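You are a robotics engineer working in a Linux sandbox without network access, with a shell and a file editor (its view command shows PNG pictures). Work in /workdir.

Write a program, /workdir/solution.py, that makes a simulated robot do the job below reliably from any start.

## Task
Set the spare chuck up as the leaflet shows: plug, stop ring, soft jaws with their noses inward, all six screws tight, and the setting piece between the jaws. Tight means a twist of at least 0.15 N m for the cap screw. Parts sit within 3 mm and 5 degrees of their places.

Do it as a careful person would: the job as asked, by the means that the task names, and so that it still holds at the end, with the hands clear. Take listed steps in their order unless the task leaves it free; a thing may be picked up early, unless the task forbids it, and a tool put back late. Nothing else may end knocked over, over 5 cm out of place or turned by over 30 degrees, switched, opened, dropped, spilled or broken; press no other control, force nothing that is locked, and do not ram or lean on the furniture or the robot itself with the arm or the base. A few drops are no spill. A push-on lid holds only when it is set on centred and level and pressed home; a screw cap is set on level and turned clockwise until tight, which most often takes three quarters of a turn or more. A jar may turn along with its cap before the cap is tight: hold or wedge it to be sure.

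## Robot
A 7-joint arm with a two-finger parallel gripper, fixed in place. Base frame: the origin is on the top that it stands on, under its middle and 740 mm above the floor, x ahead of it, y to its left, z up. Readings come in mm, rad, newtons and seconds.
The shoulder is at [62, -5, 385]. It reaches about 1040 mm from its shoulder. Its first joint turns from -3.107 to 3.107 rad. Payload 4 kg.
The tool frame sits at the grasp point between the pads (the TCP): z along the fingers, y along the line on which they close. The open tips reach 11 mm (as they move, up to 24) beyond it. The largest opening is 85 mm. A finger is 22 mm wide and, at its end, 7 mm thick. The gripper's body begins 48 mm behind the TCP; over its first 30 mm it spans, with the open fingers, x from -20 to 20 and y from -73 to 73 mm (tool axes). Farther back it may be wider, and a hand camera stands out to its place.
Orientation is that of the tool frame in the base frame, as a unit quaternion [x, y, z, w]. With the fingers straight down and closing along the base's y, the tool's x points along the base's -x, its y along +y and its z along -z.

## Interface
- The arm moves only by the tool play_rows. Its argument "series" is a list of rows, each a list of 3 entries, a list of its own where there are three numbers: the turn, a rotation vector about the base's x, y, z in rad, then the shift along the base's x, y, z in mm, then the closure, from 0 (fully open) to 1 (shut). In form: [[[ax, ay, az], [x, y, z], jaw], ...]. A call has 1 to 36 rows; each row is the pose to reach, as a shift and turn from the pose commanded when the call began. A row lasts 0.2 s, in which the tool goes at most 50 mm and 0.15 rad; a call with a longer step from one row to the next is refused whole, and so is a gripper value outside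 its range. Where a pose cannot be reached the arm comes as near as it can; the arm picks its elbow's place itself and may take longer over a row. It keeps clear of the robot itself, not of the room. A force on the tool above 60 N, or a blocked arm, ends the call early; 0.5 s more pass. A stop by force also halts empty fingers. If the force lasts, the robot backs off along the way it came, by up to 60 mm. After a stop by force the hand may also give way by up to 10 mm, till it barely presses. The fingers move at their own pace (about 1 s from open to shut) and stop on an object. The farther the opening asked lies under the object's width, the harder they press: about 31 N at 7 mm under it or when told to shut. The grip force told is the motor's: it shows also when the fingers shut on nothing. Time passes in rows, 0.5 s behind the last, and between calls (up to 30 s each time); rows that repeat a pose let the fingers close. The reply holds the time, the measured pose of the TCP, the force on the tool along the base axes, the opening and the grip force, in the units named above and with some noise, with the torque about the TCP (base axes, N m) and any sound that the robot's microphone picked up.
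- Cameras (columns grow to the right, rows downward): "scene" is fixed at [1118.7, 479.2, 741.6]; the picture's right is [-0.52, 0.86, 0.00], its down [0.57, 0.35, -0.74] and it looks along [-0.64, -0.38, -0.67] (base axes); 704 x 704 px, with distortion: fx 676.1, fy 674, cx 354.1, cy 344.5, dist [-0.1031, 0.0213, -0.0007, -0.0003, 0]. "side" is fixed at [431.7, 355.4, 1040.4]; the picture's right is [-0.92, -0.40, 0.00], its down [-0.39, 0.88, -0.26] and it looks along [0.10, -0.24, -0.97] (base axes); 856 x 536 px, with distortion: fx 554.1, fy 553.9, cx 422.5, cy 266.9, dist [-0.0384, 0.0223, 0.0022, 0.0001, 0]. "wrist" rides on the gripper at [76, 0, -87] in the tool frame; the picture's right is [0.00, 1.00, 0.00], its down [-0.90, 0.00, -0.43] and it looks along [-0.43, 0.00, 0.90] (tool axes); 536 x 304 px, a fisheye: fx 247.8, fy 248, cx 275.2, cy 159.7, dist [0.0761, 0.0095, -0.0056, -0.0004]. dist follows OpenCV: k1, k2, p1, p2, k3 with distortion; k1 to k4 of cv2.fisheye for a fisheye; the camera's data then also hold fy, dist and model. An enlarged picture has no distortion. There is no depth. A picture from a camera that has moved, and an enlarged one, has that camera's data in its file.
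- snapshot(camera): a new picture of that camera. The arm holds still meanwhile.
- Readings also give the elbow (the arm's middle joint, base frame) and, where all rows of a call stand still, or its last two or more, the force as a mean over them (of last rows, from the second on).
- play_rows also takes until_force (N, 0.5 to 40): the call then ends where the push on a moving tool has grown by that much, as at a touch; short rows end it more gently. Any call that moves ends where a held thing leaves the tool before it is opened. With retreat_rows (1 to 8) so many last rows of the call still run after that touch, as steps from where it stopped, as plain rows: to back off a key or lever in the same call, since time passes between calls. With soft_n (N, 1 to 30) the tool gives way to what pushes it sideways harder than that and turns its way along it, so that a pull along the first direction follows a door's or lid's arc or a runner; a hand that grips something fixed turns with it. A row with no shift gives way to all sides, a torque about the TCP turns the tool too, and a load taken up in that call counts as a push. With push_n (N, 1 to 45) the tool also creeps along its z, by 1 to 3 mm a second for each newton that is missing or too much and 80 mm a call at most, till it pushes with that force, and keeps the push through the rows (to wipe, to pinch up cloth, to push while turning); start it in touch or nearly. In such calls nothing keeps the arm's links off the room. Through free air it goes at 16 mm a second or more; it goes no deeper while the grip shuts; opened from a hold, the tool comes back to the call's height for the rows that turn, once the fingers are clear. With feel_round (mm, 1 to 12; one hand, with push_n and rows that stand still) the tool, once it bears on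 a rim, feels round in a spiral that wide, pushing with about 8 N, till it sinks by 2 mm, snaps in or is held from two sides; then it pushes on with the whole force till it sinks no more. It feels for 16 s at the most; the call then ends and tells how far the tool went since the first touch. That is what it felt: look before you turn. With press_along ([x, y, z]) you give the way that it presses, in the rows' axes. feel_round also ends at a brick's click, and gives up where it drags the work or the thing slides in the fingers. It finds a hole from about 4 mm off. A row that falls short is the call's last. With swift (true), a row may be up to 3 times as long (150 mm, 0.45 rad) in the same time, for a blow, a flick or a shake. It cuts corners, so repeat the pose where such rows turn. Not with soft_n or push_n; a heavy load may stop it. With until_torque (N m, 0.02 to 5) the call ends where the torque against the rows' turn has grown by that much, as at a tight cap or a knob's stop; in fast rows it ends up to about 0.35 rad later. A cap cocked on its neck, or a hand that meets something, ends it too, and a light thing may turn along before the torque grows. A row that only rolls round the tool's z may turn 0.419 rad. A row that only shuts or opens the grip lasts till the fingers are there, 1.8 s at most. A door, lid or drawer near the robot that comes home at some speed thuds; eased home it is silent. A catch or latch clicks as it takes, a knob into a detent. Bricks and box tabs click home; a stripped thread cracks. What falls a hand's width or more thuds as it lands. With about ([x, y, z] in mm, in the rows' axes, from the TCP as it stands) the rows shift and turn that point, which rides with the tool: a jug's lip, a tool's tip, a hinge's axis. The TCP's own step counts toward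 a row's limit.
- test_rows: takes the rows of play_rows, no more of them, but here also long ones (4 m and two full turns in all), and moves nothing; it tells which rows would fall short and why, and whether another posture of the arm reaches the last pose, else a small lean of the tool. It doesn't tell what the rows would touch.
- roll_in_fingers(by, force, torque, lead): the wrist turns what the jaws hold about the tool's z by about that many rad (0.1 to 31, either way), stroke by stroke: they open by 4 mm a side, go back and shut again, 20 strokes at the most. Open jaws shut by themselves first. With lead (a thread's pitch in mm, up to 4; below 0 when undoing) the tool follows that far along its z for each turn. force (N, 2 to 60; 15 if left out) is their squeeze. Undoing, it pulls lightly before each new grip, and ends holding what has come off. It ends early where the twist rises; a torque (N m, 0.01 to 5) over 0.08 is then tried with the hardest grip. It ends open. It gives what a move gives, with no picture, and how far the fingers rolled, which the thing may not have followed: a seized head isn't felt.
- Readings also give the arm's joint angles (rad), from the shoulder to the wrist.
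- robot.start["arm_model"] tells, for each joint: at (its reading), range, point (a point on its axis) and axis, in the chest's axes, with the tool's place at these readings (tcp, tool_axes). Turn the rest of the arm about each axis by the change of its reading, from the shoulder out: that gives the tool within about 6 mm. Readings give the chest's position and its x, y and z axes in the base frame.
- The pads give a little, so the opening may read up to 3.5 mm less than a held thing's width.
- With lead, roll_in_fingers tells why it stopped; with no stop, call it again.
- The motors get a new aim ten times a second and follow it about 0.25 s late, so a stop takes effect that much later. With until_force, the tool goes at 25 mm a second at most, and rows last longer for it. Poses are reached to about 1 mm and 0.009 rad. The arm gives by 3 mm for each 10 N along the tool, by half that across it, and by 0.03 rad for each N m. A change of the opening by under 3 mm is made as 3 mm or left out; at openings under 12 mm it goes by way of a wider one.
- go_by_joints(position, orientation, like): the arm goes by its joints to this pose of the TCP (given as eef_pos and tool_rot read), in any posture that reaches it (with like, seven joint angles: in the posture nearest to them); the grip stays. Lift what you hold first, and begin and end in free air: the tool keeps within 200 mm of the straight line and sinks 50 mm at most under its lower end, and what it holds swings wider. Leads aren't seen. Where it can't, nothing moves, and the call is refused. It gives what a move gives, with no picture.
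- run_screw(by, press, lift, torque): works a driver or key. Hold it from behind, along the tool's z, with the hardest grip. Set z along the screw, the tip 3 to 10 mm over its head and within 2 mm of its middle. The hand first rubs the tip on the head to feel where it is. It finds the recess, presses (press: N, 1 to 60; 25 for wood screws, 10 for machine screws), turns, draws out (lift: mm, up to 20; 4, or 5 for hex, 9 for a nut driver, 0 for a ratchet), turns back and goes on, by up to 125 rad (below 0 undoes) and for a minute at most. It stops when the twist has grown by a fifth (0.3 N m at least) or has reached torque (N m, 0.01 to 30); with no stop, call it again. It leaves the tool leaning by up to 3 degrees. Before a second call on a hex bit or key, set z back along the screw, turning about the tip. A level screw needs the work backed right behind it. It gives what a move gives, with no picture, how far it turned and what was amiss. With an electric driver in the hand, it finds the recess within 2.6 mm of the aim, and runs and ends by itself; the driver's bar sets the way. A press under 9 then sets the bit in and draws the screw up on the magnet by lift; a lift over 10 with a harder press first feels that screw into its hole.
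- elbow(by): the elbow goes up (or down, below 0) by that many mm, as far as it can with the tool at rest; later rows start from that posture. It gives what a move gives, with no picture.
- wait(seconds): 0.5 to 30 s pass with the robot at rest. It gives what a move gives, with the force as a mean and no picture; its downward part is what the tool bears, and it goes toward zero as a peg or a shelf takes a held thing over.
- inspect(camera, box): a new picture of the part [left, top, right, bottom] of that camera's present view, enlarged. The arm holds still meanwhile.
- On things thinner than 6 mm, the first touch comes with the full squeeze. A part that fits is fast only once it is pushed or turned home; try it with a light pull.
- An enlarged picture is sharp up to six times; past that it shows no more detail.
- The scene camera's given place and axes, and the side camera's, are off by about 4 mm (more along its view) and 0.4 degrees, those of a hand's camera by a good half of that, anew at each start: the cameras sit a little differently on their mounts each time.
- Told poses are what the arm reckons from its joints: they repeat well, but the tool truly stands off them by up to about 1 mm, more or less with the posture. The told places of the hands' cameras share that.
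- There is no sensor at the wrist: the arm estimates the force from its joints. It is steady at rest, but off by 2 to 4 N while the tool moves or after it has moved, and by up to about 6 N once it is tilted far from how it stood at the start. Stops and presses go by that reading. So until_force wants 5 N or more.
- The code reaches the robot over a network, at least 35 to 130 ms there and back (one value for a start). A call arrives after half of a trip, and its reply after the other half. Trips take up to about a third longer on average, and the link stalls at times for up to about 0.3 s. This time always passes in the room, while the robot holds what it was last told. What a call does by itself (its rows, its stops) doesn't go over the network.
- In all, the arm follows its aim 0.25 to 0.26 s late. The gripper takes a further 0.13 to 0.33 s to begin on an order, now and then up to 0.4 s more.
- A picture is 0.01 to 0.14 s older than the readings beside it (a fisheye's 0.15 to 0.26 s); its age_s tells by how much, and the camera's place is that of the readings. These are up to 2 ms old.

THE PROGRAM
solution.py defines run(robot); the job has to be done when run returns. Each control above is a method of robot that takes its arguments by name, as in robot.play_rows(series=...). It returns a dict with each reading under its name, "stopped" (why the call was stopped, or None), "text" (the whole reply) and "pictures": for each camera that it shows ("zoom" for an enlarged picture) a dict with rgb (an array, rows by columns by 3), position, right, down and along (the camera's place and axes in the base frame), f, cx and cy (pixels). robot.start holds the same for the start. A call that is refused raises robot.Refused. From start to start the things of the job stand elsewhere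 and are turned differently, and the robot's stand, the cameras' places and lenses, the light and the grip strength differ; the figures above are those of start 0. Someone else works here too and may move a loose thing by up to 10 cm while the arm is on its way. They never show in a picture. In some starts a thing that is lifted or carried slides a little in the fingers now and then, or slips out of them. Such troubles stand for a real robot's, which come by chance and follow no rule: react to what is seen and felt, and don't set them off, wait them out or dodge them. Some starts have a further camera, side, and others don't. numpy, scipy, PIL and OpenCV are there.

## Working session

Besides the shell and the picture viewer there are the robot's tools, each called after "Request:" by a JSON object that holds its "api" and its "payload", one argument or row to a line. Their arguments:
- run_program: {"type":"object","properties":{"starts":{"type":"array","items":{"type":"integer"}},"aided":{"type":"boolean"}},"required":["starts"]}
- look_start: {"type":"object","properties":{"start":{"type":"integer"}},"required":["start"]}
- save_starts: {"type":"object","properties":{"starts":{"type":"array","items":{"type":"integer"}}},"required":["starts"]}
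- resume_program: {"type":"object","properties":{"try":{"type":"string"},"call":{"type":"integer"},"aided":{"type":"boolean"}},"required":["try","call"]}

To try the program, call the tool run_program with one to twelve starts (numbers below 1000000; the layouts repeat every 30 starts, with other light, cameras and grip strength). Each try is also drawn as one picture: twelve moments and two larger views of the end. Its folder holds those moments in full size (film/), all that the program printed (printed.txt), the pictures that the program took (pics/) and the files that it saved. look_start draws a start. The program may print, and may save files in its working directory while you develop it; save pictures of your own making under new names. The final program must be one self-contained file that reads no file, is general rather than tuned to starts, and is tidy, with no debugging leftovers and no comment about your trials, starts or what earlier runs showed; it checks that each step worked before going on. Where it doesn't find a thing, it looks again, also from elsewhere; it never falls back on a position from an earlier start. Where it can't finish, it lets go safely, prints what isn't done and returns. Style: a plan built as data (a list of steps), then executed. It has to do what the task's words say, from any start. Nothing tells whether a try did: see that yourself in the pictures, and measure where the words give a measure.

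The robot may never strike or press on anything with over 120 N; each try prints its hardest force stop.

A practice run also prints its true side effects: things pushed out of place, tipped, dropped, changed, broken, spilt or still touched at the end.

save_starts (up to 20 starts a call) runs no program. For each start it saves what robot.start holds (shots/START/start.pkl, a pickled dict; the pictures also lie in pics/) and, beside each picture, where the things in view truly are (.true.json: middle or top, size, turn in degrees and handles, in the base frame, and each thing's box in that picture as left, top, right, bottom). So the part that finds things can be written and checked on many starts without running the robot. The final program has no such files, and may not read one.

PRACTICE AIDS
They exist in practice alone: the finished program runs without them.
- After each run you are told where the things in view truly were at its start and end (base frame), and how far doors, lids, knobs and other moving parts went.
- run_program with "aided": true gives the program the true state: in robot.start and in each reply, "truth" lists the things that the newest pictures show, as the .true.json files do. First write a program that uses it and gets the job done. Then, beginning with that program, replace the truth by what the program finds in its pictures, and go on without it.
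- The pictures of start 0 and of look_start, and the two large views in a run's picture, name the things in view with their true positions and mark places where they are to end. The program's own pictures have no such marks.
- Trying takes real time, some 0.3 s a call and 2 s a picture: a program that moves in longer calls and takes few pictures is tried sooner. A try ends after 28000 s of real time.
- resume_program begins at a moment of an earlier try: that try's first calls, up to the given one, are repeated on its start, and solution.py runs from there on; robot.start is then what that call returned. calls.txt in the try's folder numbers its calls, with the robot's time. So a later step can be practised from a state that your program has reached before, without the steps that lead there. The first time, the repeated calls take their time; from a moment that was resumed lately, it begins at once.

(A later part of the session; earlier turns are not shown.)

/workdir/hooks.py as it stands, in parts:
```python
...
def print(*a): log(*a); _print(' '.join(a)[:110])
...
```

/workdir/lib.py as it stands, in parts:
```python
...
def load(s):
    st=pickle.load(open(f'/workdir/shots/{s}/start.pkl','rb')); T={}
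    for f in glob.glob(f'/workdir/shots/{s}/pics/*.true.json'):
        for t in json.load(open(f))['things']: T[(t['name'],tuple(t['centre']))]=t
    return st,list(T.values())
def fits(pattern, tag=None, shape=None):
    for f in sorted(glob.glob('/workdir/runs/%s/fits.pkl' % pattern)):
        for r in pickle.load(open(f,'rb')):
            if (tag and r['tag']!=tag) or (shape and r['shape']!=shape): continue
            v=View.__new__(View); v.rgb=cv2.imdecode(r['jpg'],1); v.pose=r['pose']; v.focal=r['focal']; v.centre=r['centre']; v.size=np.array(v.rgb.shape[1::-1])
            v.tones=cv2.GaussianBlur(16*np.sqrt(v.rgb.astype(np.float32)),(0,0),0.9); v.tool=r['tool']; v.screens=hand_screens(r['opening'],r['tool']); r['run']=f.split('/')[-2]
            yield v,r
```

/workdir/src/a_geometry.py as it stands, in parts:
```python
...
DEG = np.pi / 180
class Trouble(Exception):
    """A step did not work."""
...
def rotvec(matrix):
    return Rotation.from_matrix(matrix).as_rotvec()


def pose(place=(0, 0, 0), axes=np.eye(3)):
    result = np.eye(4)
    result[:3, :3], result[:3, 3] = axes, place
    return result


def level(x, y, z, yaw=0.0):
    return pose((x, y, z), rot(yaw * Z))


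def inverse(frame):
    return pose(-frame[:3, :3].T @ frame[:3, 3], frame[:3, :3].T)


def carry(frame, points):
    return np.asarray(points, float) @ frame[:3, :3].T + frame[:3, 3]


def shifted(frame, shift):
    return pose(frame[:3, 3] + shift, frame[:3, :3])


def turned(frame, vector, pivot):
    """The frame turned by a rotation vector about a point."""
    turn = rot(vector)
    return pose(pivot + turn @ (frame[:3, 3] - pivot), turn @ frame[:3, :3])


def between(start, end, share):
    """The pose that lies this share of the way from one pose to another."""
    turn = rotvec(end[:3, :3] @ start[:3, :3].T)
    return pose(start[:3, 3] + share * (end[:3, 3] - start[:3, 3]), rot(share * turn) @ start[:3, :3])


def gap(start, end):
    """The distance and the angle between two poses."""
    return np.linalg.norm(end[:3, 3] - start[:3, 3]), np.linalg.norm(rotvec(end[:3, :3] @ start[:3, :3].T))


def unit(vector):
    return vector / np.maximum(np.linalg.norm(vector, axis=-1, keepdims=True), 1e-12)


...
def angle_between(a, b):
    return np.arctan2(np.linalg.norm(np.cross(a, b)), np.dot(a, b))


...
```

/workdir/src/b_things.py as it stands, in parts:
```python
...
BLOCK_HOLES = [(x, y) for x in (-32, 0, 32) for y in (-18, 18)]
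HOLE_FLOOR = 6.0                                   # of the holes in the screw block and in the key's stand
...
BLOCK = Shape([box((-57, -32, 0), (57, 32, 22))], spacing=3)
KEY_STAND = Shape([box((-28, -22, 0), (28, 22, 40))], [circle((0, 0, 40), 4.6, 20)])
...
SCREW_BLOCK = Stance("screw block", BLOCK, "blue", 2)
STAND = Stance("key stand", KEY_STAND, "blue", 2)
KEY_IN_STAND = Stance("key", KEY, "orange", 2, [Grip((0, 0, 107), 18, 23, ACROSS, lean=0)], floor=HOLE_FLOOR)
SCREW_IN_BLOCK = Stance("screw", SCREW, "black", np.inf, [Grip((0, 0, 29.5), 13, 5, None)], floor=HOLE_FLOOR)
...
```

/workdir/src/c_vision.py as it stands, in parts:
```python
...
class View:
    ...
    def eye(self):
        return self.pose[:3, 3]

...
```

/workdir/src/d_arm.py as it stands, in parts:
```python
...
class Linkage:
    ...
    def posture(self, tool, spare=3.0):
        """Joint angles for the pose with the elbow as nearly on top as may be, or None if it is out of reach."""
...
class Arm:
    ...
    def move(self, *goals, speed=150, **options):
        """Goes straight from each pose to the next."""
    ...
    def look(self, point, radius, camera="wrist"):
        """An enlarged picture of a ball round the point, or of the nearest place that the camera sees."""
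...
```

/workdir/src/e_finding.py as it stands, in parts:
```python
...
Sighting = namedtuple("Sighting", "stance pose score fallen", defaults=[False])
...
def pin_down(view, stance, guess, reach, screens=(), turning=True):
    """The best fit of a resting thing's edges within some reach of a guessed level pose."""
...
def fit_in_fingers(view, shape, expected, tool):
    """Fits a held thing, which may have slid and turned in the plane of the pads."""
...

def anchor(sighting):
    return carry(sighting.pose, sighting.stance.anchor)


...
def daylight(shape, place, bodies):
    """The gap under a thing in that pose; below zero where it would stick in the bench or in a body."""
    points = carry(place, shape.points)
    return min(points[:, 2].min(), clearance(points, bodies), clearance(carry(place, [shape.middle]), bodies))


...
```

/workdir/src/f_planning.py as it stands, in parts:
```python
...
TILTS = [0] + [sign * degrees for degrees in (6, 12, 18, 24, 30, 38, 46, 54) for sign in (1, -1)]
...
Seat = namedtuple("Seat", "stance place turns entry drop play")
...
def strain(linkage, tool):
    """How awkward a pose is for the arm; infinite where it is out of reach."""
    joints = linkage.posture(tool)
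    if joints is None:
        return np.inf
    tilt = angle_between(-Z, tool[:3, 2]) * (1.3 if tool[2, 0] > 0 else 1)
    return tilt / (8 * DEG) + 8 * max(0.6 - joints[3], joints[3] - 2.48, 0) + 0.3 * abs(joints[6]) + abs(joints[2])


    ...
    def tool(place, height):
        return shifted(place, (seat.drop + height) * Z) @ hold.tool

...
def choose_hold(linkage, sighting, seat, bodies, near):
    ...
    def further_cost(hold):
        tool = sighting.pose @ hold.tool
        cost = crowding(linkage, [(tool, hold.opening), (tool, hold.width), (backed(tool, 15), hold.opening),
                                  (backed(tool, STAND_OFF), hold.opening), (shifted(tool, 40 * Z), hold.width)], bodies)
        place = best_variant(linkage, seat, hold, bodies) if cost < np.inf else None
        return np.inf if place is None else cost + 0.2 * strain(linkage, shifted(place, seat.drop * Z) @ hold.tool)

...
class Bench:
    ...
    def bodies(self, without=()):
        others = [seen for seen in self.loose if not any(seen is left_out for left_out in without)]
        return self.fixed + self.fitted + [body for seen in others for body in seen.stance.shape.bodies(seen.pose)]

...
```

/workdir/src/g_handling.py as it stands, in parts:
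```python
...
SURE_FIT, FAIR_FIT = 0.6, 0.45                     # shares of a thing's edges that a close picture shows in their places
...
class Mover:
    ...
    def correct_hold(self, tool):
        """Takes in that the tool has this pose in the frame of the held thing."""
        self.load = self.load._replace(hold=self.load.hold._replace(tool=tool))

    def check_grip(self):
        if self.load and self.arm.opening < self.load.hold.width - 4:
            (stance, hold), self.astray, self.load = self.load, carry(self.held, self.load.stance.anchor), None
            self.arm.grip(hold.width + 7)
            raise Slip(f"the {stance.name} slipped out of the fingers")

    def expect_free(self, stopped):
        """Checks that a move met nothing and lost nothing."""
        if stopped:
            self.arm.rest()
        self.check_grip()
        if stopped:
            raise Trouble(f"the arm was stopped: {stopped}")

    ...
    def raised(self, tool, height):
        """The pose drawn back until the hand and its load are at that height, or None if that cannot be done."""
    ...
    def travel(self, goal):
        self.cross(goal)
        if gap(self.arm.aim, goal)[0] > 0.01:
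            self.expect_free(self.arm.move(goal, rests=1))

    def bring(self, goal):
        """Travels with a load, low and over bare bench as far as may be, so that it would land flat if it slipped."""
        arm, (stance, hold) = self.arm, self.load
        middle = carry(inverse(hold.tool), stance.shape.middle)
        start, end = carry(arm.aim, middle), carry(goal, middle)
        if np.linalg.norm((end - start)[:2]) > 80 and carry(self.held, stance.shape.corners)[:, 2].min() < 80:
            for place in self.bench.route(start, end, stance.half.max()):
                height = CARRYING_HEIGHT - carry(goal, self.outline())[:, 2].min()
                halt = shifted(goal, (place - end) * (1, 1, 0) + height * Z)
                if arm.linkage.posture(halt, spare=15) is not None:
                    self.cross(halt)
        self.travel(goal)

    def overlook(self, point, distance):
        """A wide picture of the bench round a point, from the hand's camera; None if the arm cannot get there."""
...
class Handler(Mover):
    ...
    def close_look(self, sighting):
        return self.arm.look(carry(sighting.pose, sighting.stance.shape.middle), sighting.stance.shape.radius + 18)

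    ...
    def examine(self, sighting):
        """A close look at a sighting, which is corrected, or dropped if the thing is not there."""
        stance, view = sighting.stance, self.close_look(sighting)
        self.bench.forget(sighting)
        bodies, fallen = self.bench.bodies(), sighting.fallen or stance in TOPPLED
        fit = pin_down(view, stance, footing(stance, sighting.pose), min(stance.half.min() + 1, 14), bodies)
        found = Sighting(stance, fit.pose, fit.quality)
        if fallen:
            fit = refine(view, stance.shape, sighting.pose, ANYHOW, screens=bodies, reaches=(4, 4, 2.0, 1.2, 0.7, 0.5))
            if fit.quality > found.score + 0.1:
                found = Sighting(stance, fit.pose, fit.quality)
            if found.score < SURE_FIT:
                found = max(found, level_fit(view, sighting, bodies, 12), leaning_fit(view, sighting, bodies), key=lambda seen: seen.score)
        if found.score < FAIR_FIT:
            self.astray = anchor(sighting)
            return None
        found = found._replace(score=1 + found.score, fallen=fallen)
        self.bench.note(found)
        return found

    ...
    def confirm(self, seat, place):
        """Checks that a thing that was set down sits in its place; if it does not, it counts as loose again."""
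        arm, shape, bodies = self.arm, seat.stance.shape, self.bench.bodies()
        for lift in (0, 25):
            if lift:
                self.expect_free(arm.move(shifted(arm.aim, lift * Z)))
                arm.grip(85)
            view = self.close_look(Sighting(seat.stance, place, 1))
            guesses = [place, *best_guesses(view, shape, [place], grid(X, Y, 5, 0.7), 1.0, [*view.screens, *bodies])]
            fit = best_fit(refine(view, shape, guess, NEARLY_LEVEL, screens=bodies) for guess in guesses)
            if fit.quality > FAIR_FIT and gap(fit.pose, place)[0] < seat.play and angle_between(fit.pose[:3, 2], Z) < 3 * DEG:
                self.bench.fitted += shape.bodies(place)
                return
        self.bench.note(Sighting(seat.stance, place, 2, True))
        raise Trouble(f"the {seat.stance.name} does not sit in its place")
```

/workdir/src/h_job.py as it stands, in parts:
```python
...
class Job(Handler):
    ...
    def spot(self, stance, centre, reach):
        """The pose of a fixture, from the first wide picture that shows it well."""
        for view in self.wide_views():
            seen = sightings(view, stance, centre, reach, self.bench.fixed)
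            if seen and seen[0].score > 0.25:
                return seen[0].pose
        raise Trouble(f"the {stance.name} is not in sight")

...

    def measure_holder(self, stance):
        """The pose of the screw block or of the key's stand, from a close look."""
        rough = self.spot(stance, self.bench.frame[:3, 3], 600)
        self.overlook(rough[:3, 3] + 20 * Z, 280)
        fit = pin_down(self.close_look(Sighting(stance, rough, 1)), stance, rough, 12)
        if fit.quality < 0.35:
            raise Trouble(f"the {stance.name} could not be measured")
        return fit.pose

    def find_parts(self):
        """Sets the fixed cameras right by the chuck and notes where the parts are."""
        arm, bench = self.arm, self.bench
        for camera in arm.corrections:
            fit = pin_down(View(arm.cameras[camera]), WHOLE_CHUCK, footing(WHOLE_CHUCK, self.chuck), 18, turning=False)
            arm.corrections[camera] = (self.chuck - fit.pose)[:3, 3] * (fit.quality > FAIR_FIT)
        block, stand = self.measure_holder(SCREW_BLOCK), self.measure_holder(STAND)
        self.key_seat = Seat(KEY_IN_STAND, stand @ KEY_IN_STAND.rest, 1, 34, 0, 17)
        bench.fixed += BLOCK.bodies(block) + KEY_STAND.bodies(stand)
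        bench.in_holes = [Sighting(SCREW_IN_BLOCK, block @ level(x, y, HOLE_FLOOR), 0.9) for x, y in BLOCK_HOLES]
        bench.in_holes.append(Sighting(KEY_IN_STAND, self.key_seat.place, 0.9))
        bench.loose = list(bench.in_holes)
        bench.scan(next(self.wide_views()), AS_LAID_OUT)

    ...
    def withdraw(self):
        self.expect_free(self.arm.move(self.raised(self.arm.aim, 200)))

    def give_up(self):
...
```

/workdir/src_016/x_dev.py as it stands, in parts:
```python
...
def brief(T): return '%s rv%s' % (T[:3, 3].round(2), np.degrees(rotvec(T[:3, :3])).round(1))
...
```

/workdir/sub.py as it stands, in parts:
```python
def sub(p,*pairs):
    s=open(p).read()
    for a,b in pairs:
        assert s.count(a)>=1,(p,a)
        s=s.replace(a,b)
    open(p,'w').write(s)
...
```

```bash
cd /workdir && grep -h "confirm PLUG" runs/017_*/log.txt | cut -c1-170; grep -h "confirm" runs/017_*/log.txt | grep -v PLUG | sed -E 's/ +o[0-9]+ confirm //; s/at .*\] d\[/d[/' | head -40; tail -45 runs/017_start8/log.txt | cut -c1-200
```

```text
  o013 confirm PLUG q0.69 at [520.93  -9.32  57.12] rv[ 0.3  0.2 15.2] d[1.15 0.38 3.12] dr[0.3 0.2 0.2] gap 3.3
  o014 confirm PLUG q0.64 at [521.14  -9.57  57.4 ] rv[ 0.1  0.1 14.9] d[1.34 0.18 3.4 ] dr[0.1 0.1 0. ] gap 3.6
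  o018 confirm PLUG q0.58 at [520.96  -9.46  56.37] rv[ 0.1  0.  15. ] d[1.14 0.3  2.37] dr[0.  0.  0.1] gap 2.6
  o019 confirm PLUG q0.66 at [521.26  -9.42  57.01] rv[ 0.2  0.2 15. ] d[1.48 0.31 3.01] dr[0.1 0.2 0.1] gap 3.4
  o026 confirm PLUG q0.62 at [521.53  -9.77  57.36] rv[-0.4 -0.6 14.9] d[1.53 0.09 3.36] dr[-0.3 -0.7 -0.1] gap 3.8
  o027 confirm PLUG q0.79 at [519.92  -9.71  55.11] rv[-0.1 -0.1 15. ] d[0.07 0.08 1.11] dr[-0.1 -0.1  0. ] gap 1.1
  o012 confirm PLUG q0.63 at [411.07 325.42  57.24] rv[-0.4  0.3  0.3] d[0.78 0.54 3.24] dr[-0.4  0.3  0. ] gap 3.3
  o013 confirm PLUG q0.61 at [411.12 325.59  57.54] rv[-0.6 -0.   0.1] d[0.74 0.76 3.54] dr[-0.6 -0.  -0.1] gap 3.7
  o017 confirm PLUG q0.68 at [411.45 326.2   56.93] rv[0.1 0.2 0.5] d[1.14 1.2  2.94] dr[0.1 0.3 0.3] gap 3.4
  o018 confirm PLUG q0.68 at [411.3  326.32  57.49] rv[0.  0.4 0.3] d[1.03 1.32 3.49] dr[0.1 0.4 0.1] gap 3.8
  o022 confirm PLUG q0.67 at [411.47 326.3   57.33] rv[0.2 0.1 0.5] d[1.12 1.24 3.34] dr[0.3 0.1 0.3] gap 3.7
  o023 confirm PLUG q0.65 at [411.31 326.57  57.68] rv[-0.  -0.   0.4] d[0.93 1.58 3.68] dr[0.  0.  0.1] gap 4.1
  o028 confirm PLUG q0.76 at [410.73 325.38  55.64] rv[ 0.1 -0.2  0.4] d[0.31 0.37 1.64] dr[ 0.1 -0.2  0.2] gap 1.7
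  o013 confirm PLUG q0.80 at [519.82 -10.04  54.88] rv[  0.4   0.  -14.8] d[ 0.14 -0.01  0.88] dr[ 0.4 -0.  -0.1] gap 0.9
RING q0.86 d[-0.18  0.28 -0.54] dr[ 0.1  0.1 -0.5] gap 0.6
JAW q0.79 d[0.08 0.12 0.21] dr[-0.8  0.7 -0.1] gap 0.2
JAW q0.83 d[ 0.   -0.07  0.43] dr[-0.4  0.7 -0.3] gap 0.5
JAW q0.83 d[0.18 0.56 0.26] dr[-1.4  0.1  0.2] gap 0.4
SCREW q0.78 d[-0.36  0.11  0.67] dr[-0.   0.4 -0. ] gap 0.8
SCREW q0.80 d[-0.09  0.33  0.7 ] dr[ 0.2  0.3 -0.2] gap 0.8
SCREW q0.83 d[0.11 0.12 0.69] dr[ 0.1  0.4 -0.1] gap 0.7
SCREW q0.87 d[-0.24  0.23  0.78] dr[ 0.3  0.5 -0.1] gap 0.9
SCREW q0.84 d[0.07 0.2  0.54] dr[ 0.1  0.5 -0.1] gap 0.6
SCREW q0.79 d[-0.2   0.39  0.34] dr[-0.   0.2 -0.1] gap 0.6
PIECE q0.83 d[0.31 0.02 0.28] dr[ 0.1 -0.2 -0.7] gap 0.5
RING q0.78 d[-0.23 -0.41 -0.67] dr[-0.2  0.6  0.6] gap 0.9
JAW q0.87 d[-0.15  0.04  0.64] dr[ 0.7  0.9 -0. ] gap 0.8
JAW q0.86 d[ 0.06 -0.35 -0.01] dr[-1.1  0.3 -0.2] gap 0.6
JAW q0.85 d[-0.01  0.24 -0.09] dr[-0.4  0.3  0.3] gap 0.2
SCREW q0.87 d[-0.25  0.    0.89] dr[-0.2  0.5 -0. ] gap 1.0
SCREW q0.72 d[-0.37 -0.23  0.4 ] dr[-0.1  0.2 -0.1] gap 0.7
SCREW q0.78 d[-0.24  0.44  1.11] dr[-0.4  0.3 -0. ] gap 1.2
SCREW q0.87 d[-0.04 -0.26  0.95] dr[-0.3  0.5 -0. ] gap 1.0
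SCREW q0.78 d[0.12 0.41 1.12] dr[-0.6  0.4 -0. ] gap 1.1
SCREW q0.82 d[0.03 0.63 1.26] dr[-0.5  0.4 -0.1] gap 1.4
PIECE q0.88 d[ 0.16 -0.1   0.5 ] dr[ 0.3  0.1 -0.5] gap 0.5
RING q0.90 d[-0.07  0.35  0.12] dr[ 0.1 -0.1 -0.3] gap 0.4
JAW q0.82 d[ 0.09 -0.18  0.49] dr[-0.6  0.9  0.1] gap 0.6
JAW q0.91 d[0.43 0.05 0.47] dr[0.1 0.7 0.1] gap 0.5
JAW q0.85 d[0.09 0.77 0.86] dr[-0.9  0.5 -0.1] gap 1.0
SCREW q0.85 d[0.62 0.19 0.92] dr[-0.   0.6 -0. ] gap 1.0
SCREW q0.85 d[ 0.27 -0.16  0.79] dr[0.1 0.5 0.1] gap 0.8
SCREW q0.82 d[0.46 0.54 1.19] dr[0.2 0.7 0.1] gap 1.4
SCREW q0.83 d[0.67 0.69 1.11] dr[0.1 0.7 0.1] gap 1.4
SCREW q0.83 d[0.16 0.01 1.17] dr[-0.   0.6  0.2] gap 1.2
  peaks TOPPLED10 cpu0.2 ['[417. 178.  19.] 0.37', '[433. 162.  19.] 0.24', '[464.  47.  89.] 0.21', '[433.  81.  29.] 0.20']
  o054 level_fit SCREW q0.63 at [437.68 161.24   3.87] rv[-94.1  40.  104.5] d[ 0.28 -0.36 -0.  ] dr[ 0.   0.  -4.6] TOPPLED9<-TOPPLED9 0.63 cpu0.2
  plan TOPPLED9 w13 [417.7 182.   26.3] yaw-226 tilt0 -> SCREW_IN_BLOCK [520. -84.  78.] drop14 cpu1.6
    #227 t354.2 go_b [418.2 181.9  71.1] yaw-226 tilt-0 e[ 0.5 -0.1 -0.2] F[0.1, 0.6, 0.6] Mz0.00 w85.3 q3,7[ 0.  -1.2]  
    #228 t356.0 play1 [418.2 182.1  71.2] yaw-226 tilt0 e[ 0.5  0.1 -0.1] F[-0.5, 0.3, -0.8] Mz-0.03 w21.6 q3,7[ 0.  -1.2]  
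  o055 examine SCREW q0.77 at [437.41 161.24   3.87] rv[-94.6  39.4 105.1] d[-0.44 -0.17  0.  ] dr[0.  0.  0.9] 
  o056 examine6 SCREW q0.71 at [436.74 162.46   3.08] rv[-99.   41.6 103.5] d[-1.32  0.95 -1.9 ] dr[-3.5 -1.9  1.7] 
  plan TOPPLED9 w13 [417.1 181.7  26.3] yaw-225 tilt0 -> SCREW_IN_BLOCK [520. -84.  78.] drop14 cpu1.5
    #230 t360.4 play10 [417.3 181.1  26.2] yaw-226 tilt0 e[ 0.2 -0.6 -0.1] F[0.6, 1.1, 0.1] Mz0.06 w21.6 q3,7[ 0.  -1.2]  
    #231 t361.8 play1 [417.4 181.2  26.1] yaw-226 tilt0 e[ 0.3 -0.5 -0.2] F[0.3, 1.2, -0.3] Mz0.09 w12.7 q3,7[ 0.  -1.2]  
    #232 t363.0 play3 [417.4 181.4  66.8] yaw-226 tilt0 e[ 0.3 -0.3  0.5] F[0.4, -0.5, -0.7] Mz-0.03 w12.7 q3,7[ 0.  -1.2]  
Trying to put in screw 6: there is no free way for the hand.
== put in screw 6  (call 232, t 363, wall 280)
    #233 t364.5 play1 [417.3 181.2  77.6] yaw-226 tilt0 e[ 0.2 -0.5 -0.4] F[0.2, 0.7, -0.5] Mz0.11 w12.7 q3,7[ 0.  -1.2]  
    #234 t368.1 go_b [489.2 106.3  77.7] yaw-180 tilt-0 e[-0.1 -0.4 -0.3] F[0.1, -0.3, -0.2] Mz0.13 w12.7 q3,7[-0.  -0.2]  
    #235 t369.9 go_b [588.  126.8  77.7] yaw-180 tilt-0 e[ 0.1 -0.5 -0.3] F[0.7, 0.2, -0.5] Mz0.11 w12.7 q3,7[ 0.  -0.2]  
    #236 t371.7 go_b [687.6  69.2  77.4] yaw-180 tilt-0 e[ 0.1 -0.6 -0.6] F[0.8, 0.0, 0.6] Mz0.05 w12.7 q3,7[-0.  -0.1]  
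    #237 t372.8 play3 [687.2  69.6  45. ] yaw-180 tilt-0 e[-0.3 -0.2 -0.1] F[0.0, -0.4, -1.0] Mz0.04 w12.7 q3,7[-0.  -0.1]  
  o057 check_hold SCREW q0.75 at [714.99  69.95  22.3 ] rv[ 121.3    0.3 -132.7] d[-0.5  -0.31  0.72] dr[ 0.   0.9 -0.4] 
    #239 t374.6 play4 [688.2  69.2  36.6] yaw-180 tilt1 e[ 0.3 -0.5  0.1] F[0.2, 0.5, -0.1] Mz0.16 w12.7 q3,7[-0.  -0.1]  
    #240 t375.5 play2 [688.7  69.1  32.3] yaw-180 tilt1 e[ 0.8 -0.6 -0.2] F[-0.6, 0.2, -0.7] Mz0.06 w12.7 q3,7[-0.  -0.1]  
    #241 t376.7 play1 [688.5  69.1  32.2] yaw-180 tilt1 e[ 0.6 -0.6 -0.3] F[-0.6, 0.0, -0.2] Mz0.04 w20.0 q3,7[-0.  -0.1]  
    #242 t377.8 play3 [687.8  69.6  78.1] yaw-180 tilt1 e[-0.1 -0.1  0.6] F[1.2, 1.0, -0.2] Mz-0.01 w20.0 q3,7[-0.  -0.1]  
  plan TOPPLED9 w13 [686.9  69.8  26.3] yaw-180 tilt0 -> SCREW_IN_BLOCK [520. -84.  78.] drop14 cpu1.2
    #243 t379.9 go_b [687.8  69.5  71.8] yaw-180 tilt-0 e[ 0.9 -0.3  0.5] F[-0.3, 0.2, 0.2] Mz-0.01 w20.0 q3,7[-0.  -0.1]  
    #244 t381.4 play1 [687.6  69.7  71.4] yaw-180 tilt-0 e[ 0.7 -0.1  0.1] F[-0.5, 0.2, -1.1] Mz-0.02 w23.1 q3,7[-0.  -0.1]  
  o058 examine SCREW q0.76 at [718.32  69.16   3.87] rv[ 119.8    1.3 -133.1] d[ 2.55 -0.99  0.  ] dr[-0.   0.   1.2] 
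  o059 examine6 SCREW q0.67 at [711.55  69.95  -9.87] rv[  96.7   -1.8 -143.1] d[-3.09 -0.72 -9.31] dr[-5.7 15.9  4.6] 
  plan TOPPLED9 w13 [689.5  68.5  26.3] yaw-179 tilt0 -> SCREW_IN_BLOCK [520. -84.  78.] drop14 cpu1.1
    #246 t385.4 play10 [690.2  68.1  26.2] yaw-179 tilt-0 e[ 0.7 -0.4 -0.1] F[0.3, -0.3, -0.3] Mz0.15 w23.1 q3,7[-0.  -0.1]  
    #247 t386.8 play1 [690.2  68.1  26.3] yaw-179 tilt-0 e[ 0.7 -0.4 -0. ] F[0.4, -0.3, -0.5] Mz0.16 w12.7 q3,7[-0.  -0.1]  
    #248 t388.0 play3 [689.5  68.1  66.6] yaw-179 tilt-0 e[ 0.  -0.4  0.3] F[0.1, 0.4, -1.1] Mz-0.03 w12.7 q3,7[-0.  -0.1]  
    #249 t389.8 play5 [689.1  68.1 206.3] yaw-179 tilt-0 e[-0.4 -0.4  0.1] F[0.7, -0.7, -1.3] Mz-0.04 w12.7 q3,7[-0.  -0.1]  
    #250 t394.4 go_b [732.1 -97.7  87.7] yaw-256 tilt-3 e[-0.2 -0.  -0.2] F[-0.7, -1.1, -1.4] Mz0.07 w12.7 q3,7[-0.3 -1.3]  
    #251 t400.9 go_b [660.9 -82.8 271.4] yaw15 tilt84 e[-0.3 -0.4  0.5] F[-1.9, -2.6, -3.8] Mz0.25 w12.7 q3,7[-0.6 -2.7]  
    #252 t404.3 go_b [ 563.7 -179.5  195.8] yaw17 tilt84 e[4.8 9.3 4.9] F[-2.4, -4.0, -4.2] Mz0.33 w12.7 q3,7[-0.5 -2.8] the arm was blocked (upper arm on something outside); the commanded po 
    #253 t405.4 wait [ 563.5 -179.6  196. ] yaw16 tilt84 e[-0.2 -0.1  0.2] F[-1.3, -4.2, -4.9] Mz0.41 w12.7 q3,7[-0.5 -2.8]  
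Trying to put in screw 6: the arm was stopped: the arm was blocked (upper arm on something outside); the commanded pose is now the measured one.
== put in screw 6  (call 253, t 405, wall 316)
Trying to put in screw 6: there is no free way for the hand.
== put in screw 6  (call 253, t 405, wall 316)
Trying to put in screw 6: there is no free way for the hand.
== put in screw 6  (call 253, t 405, wall 316)
Trying to put in screw 6: there is no free way for the hand.
wall 316.6078505516052 cpu 32.33735413
```

```bash
cd /workdir && cat > tmp/e1.py <<'EOF'
from sub import sub, cut
sub('src/e_finding.py', ('''def anchor(sighting):
''', '''def likeliest_slide(view, point, shift, depth_doubt):
    """Weighs the shift that one picture shows: its depth is in doubt, and a held thing mostly slides downward."""
    ray, likely = unit(point - view.eye), np.diag([0.5, 0.5, 4.0]) ** 2
    return likely @ np.linalg.solve(likely + 0.3 ** 2 * np.eye(3) + depth_doubt ** 2 * np.outer(ray, ray), shift)


def anchor(sighting):
'''))
sub('src/f_planning.py', ('''    joints = linkage.posture(tool)
    if joints is None:
        return np.inf
    tilt = angle_between(-Z, tool[:3, 2]) * (1.3 if tool[2, 0] > 0 else 1)
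    return tilt / (8 * DEG) + 8''', '''    joints, tilt = linkage.posture(tool), angle_between(-Z, tool[:3, 2]) / DEG
    if joints is None or tilt > max(TILTS) + 3:
        return np.inf
    return tilt / (6 if tool[2, 0] > 0 else 8) + max(tilt - 38, 0) / 2 + 8'''),
 ("cost + 0.2 * strain", "cost + 0.4 * strain"))
sub('src/g_handling.py', ('''            if fit.quality > found.score + 0.1:
''', '''            if fit.quality > found.score + 0.1 and abs(daylight(stance.shape, fit.pose, bodies)) < 3:
'''), ('''        arm, (stance, hold) = self.arm, self.load
        view = arm.look(carry(self.held, stance.shape.middle), stance.shape.radius + 12)
        self.check_grip()
        fit = fit_in_fingers(view, stance.shape, self.held, arm.tool)
        distance, angle = gap(fit.pose, self.held)
        if fit.quality > FAIR_FIT:
            self.correct_hold(between(hold.tool, inverse(fit.pose) @ arm.tool, 0.5 if distance < 1.6 and angle < 2.5 * DEG else 1))
''', '''        arm, stance = self.arm, self.load.stance
        view = arm.look(carry(self.held, stance.shape.middle), stance.shape.radius + 12)
        self.check_grip()
        fit, point = fit_in_fingers(view, stance.shape, self.held, arm.tool), carry(self.held, stance.anchor)
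        if fit.quality > FAIR_FIT:
            turn = rotvec((fit.pose @ inverse(self.held))[:3, :3])
            slide = likeliest_slide(view, point, carry(fit.pose, stance.anchor) - point, 45 / stance.shape.radius)
            place = shifted(turned(self.held, turn if np.linalg.norm(turn) > 2.5 * DEG else turn / 2, point), slide)
            self.correct_hold(inverse(place) @ arm.tool)
'''), ('''            if fit.quality > FAIR_FIT and gap(fit.pose, place)[0] < seat.play and angle_between(fit.pose[:3, 2], Z) < 3 * DEG:
''', '''            miss, ray = (fit.pose - place)[:3, 3], unit(place[:3, 3] - view.eye)
            near = np.linalg.norm(miss - 0.6 * (miss @ ray) * ray) < seat.play
            if fit.quality > FAIR_FIT and near and angle_between(fit.pose[:3, 2], Z) < 3 * DEG:
'''))
sub('src/h_job.py', ('''    def measure_holder(self, stance):
        """The pose of the screw block or of the key's stand, from a close look."""
        rough = self.spot(stance, self.bench.frame[:3, 3], 600)
        self.overlook(rough[:3, 3] + 20 * Z, 280)
        fit = pin_down(self.close_look(Sighting(stance, rough, 1)), stance, rough, 12)
        if fit.quality < 0.35:
            raise Trouble(f"the {stance.name} could not be measured")
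        return fit.pose
''', '''    def measure_holder(self, stance, content, holes):
        """Measures the screw block or the key's stand from close by; gives its bodies and what should stand in its holes."""
        def contents(place):
            return [Sighting(content, place @ level(*hole, 0) @ content.rest, 0.9) for hole in holes]

        rough = self.spot(stance, self.bench.frame[:3, 3], 600)
        self.overlook(rough[:3, 3] + 20 * Z, 280)
        screens = [body for seen in contents(rough) for body in content.shape.bodies(seen.pose)]
        fit = pin_down(self.close_look(Sighting(stance, rough, 1)), stance, rough, 12, screens)
        if fit.quality < 0.3:
            raise Trouble(f"the {stance.name} could not be measured")
        return stance.shape.bodies(fit.pose), contents(fit.pose)
'''), ('''        block, stand = self.measure_holder(SCREW_BLOCK), self.measure_holder(STAND)
        self.key_seat = Seat(KEY_IN_STAND, stand @ KEY_IN_STAND.rest, 1, 34, 0, 17)
        bench.fixed += BLOCK.bodies(block) + KEY_STAND.bodies(stand)
        bench.in_holes = [Sighting(SCREW_IN_BLOCK, block @ level(x, y, HOLE_FLOOR), 0.9) for x, y in BLOCK_HOLES]
        bench.in_holes.append(Sighting(KEY_IN_STAND, self.key_seat.place, 0.9))
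        bench.loose = list(bench.in_holes)
''', '''        block, screws = self.measure_holder(SCREW_BLOCK, SCREW_IN_BLOCK, BLOCK_HOLES)
        stand, keys = self.measure_holder(STAND, KEY_IN_STAND, [(0, 0)])
        self.key_seat = Seat(KEY_IN_STAND, keys[0].pose, 1, 34, 0, 17)
        bench.fixed += block + stand
        bench.in_holes, bench.loose = screws + keys, screws + keys
'''), ('''        self.expect_free(self.arm.move(self.raised(self.arm.aim, 200)))
''', '''        clear = self.raised(self.arm.aim, 200)
        self.travel(self.home if clear is None else clear)
'''))
EOF
python3 tmp/e1.py 2>&1 || PYTHONPATH=$PYTHONPATH:/workdir python3 tmp/e1.py; ./build.sh dev
cat > tmp/t5.py <<'EOF'
exec(open('/workdir/lib.py').read())
for v,r in fits('017*','measure_holder'):
    st = STAND if r['shape']=='KEY_STAND' else SCREW_BLOCK
    content,holes = (KEY_IN_STAND,[(0,0)]) if st is STAND else (SCREW_IN_BLOCK,BLOCK_HOLES)
    rough=r['guess']
    screens=[b for h in holes for b in content.shape.bodies(rough@level(*h,0)@content.rest)]
    f=pin_down(v,st,rough,12,screens)
    print(r['run'],r['shape'],'%.2f -> %.2f'%(r['fit'][1],f.quality),brief(r['fit'][0]),brief(f.pose), brief(rough))
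EOF
python3 tmp/t5.py
```

```text
1864 solution.py
017_start13 BLOCK 0.51 -> 0.51 [304.84 114.82  -0.  ] rv[-0. -0.  0.] [304.84 114.82  -0.  ] rv[-0. -0.  0.] [309.75 113.42  -0.  ] rv[-0.  -0.  -0.1]
017_start13 KEY_STAND 0.42 -> 0.48 [319.3 -50.4  -0. ] rv[ 0.   0.  -0.2] [319.91 -49.7   -0.  ] rv[ 0.   0.  -0.1] [325.16 -51.92  -0.  ] rv[0.  0.  0.4]
017_start4 BLOCK 0.54 -> 0.54 [305.48 115.22  -0.  ] rv[-0.  -0.  -0.2] [305.48 115.22  -0.  ] rv[-0.  -0.  -0.2] [305.45 117.81   0.  ] rv[-0.  -0.  -0.5]
017_start4 KEY_STAND 0.32 -> 0.51 [320.35 -49.62   0.  ] rv[   0.     0.  -179.9] [320.59 -50.03   0.  ] rv[   0.     0.  -179.1] [321.12 -50.31   0.  ] rv[ -0.  -0. 180.]
017_start4 BLOCK 0.54 -> 0.54 [305.63 115.35  -0.  ] rv[-0.  -0.  -0.2] [305.63 115.35  -0.  ] rv[-0.  -0.  -0.2] [305.45 117.81   0.  ] rv[-0.  -0.  -0.5]
017_start4 KEY_STAND 0.32 -> 0.57 [319.92 -49.26   0.  ] rv[   0.    0. -180.] [319.9  -49.93   0.  ] rv[  0.   -0.  179.9] [321.12 -50.31   0.  ] rv[ -0.  -0. 180.]
017_start4 BLOCK 0.53 -> 0.53 [305.42 115.32  -0.  ] rv[-0.  -0.  -0.3] [305.42 115.32  -0.  ] rv[-0.  -0.  -0.3] [305.45 117.81   0.  ] rv[-0.  -0.  -0.5]
017_start4 KEY_STAND 0.32 -> 0.74 [319.53 -49.29   0.  ] rv[   0.     0.  -179.9] [320.2  -49.98   0.  ] rv[   0.     0.  -179.9] [321.12 -50.31   0.  ] rv[ -0.  -0. 180.]
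017_start4 BLOCK 0.56 -> 0.56 [305.5  115.28  -0.  ] rv[-0.  -0.  -0.2] [305.5  115.28  -0.  ] rv[-0.  -0.  -0.2] [305.45 117.81   0.  ] rv[-0.  -0.  -0.5]
017_start4 KEY_STAND 0.32 -> 0.56 [319.91 -49.36   0.  ] rv[   0.    0. -180.] [319.91 -50.01   0.  ] rv[  0.   -0.  179.9] [321.12 -50.31   0.  ] rv[ -0.  -0. 180.]
017_start4 BLOCK 0.50 -> 0.50 [305.42 114.94   0.  ] rv[-0. -0. -0.] [305.42 114.94   0.  ] rv[-0. -0. -0.] [305.45 117.81   0.  ] rv[-0.  -0.  -0.5]
017_start4 KEY_STAND 0.32 -> 0.55 [319.89 -49.44   0.  ] rv[   0.    0. -180.] [319.88 -50.1    0.  ] rv[  0.   -0.  179.9] [321.12 -50.31   0.  ] rv[ -0.  -0. 180.]
017_start5 BLOCK 0.50 -> 0.50 [169.74 260.36  -0.  ] rv[-0.  -0.  45.1] [169.74 260.36  -0.  ] rv[-0.  -0.  45.1] [170.22 263.    -0.  ] rv[-0.  -0.  44.7]
017_start5 KEY_STAND 0.47 -> 0.47 [297.52 154.82   0.  ] rv[ 0.  -0.  45.2] [296.6  154.36   0.  ] rv[ 0.  -0.  46.1] [295.97 152.24   0.  ] rv[ 0.  -0.  44.8]
017_start8 BLOCK 0.50 -> 0.50 [303.51 114.81  -0.  ] rv[-0.   0.   0.2] [303.51 114.81  -0.  ] rv[-0.   0.   0.2] [303.9  116.31  -0.  ] rv[-0.   0.   0.1]
017_start8 KEY_STAND 0.38 -> 0.46 [319.67 -49.47   0.  ] rv[-0.   0.   0.2] [319.03 -49.48   0.  ] rv[-0.   0.   0.2] [313.46 -54.86   0.  ] rv[-0.   0.  -0.7]
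```

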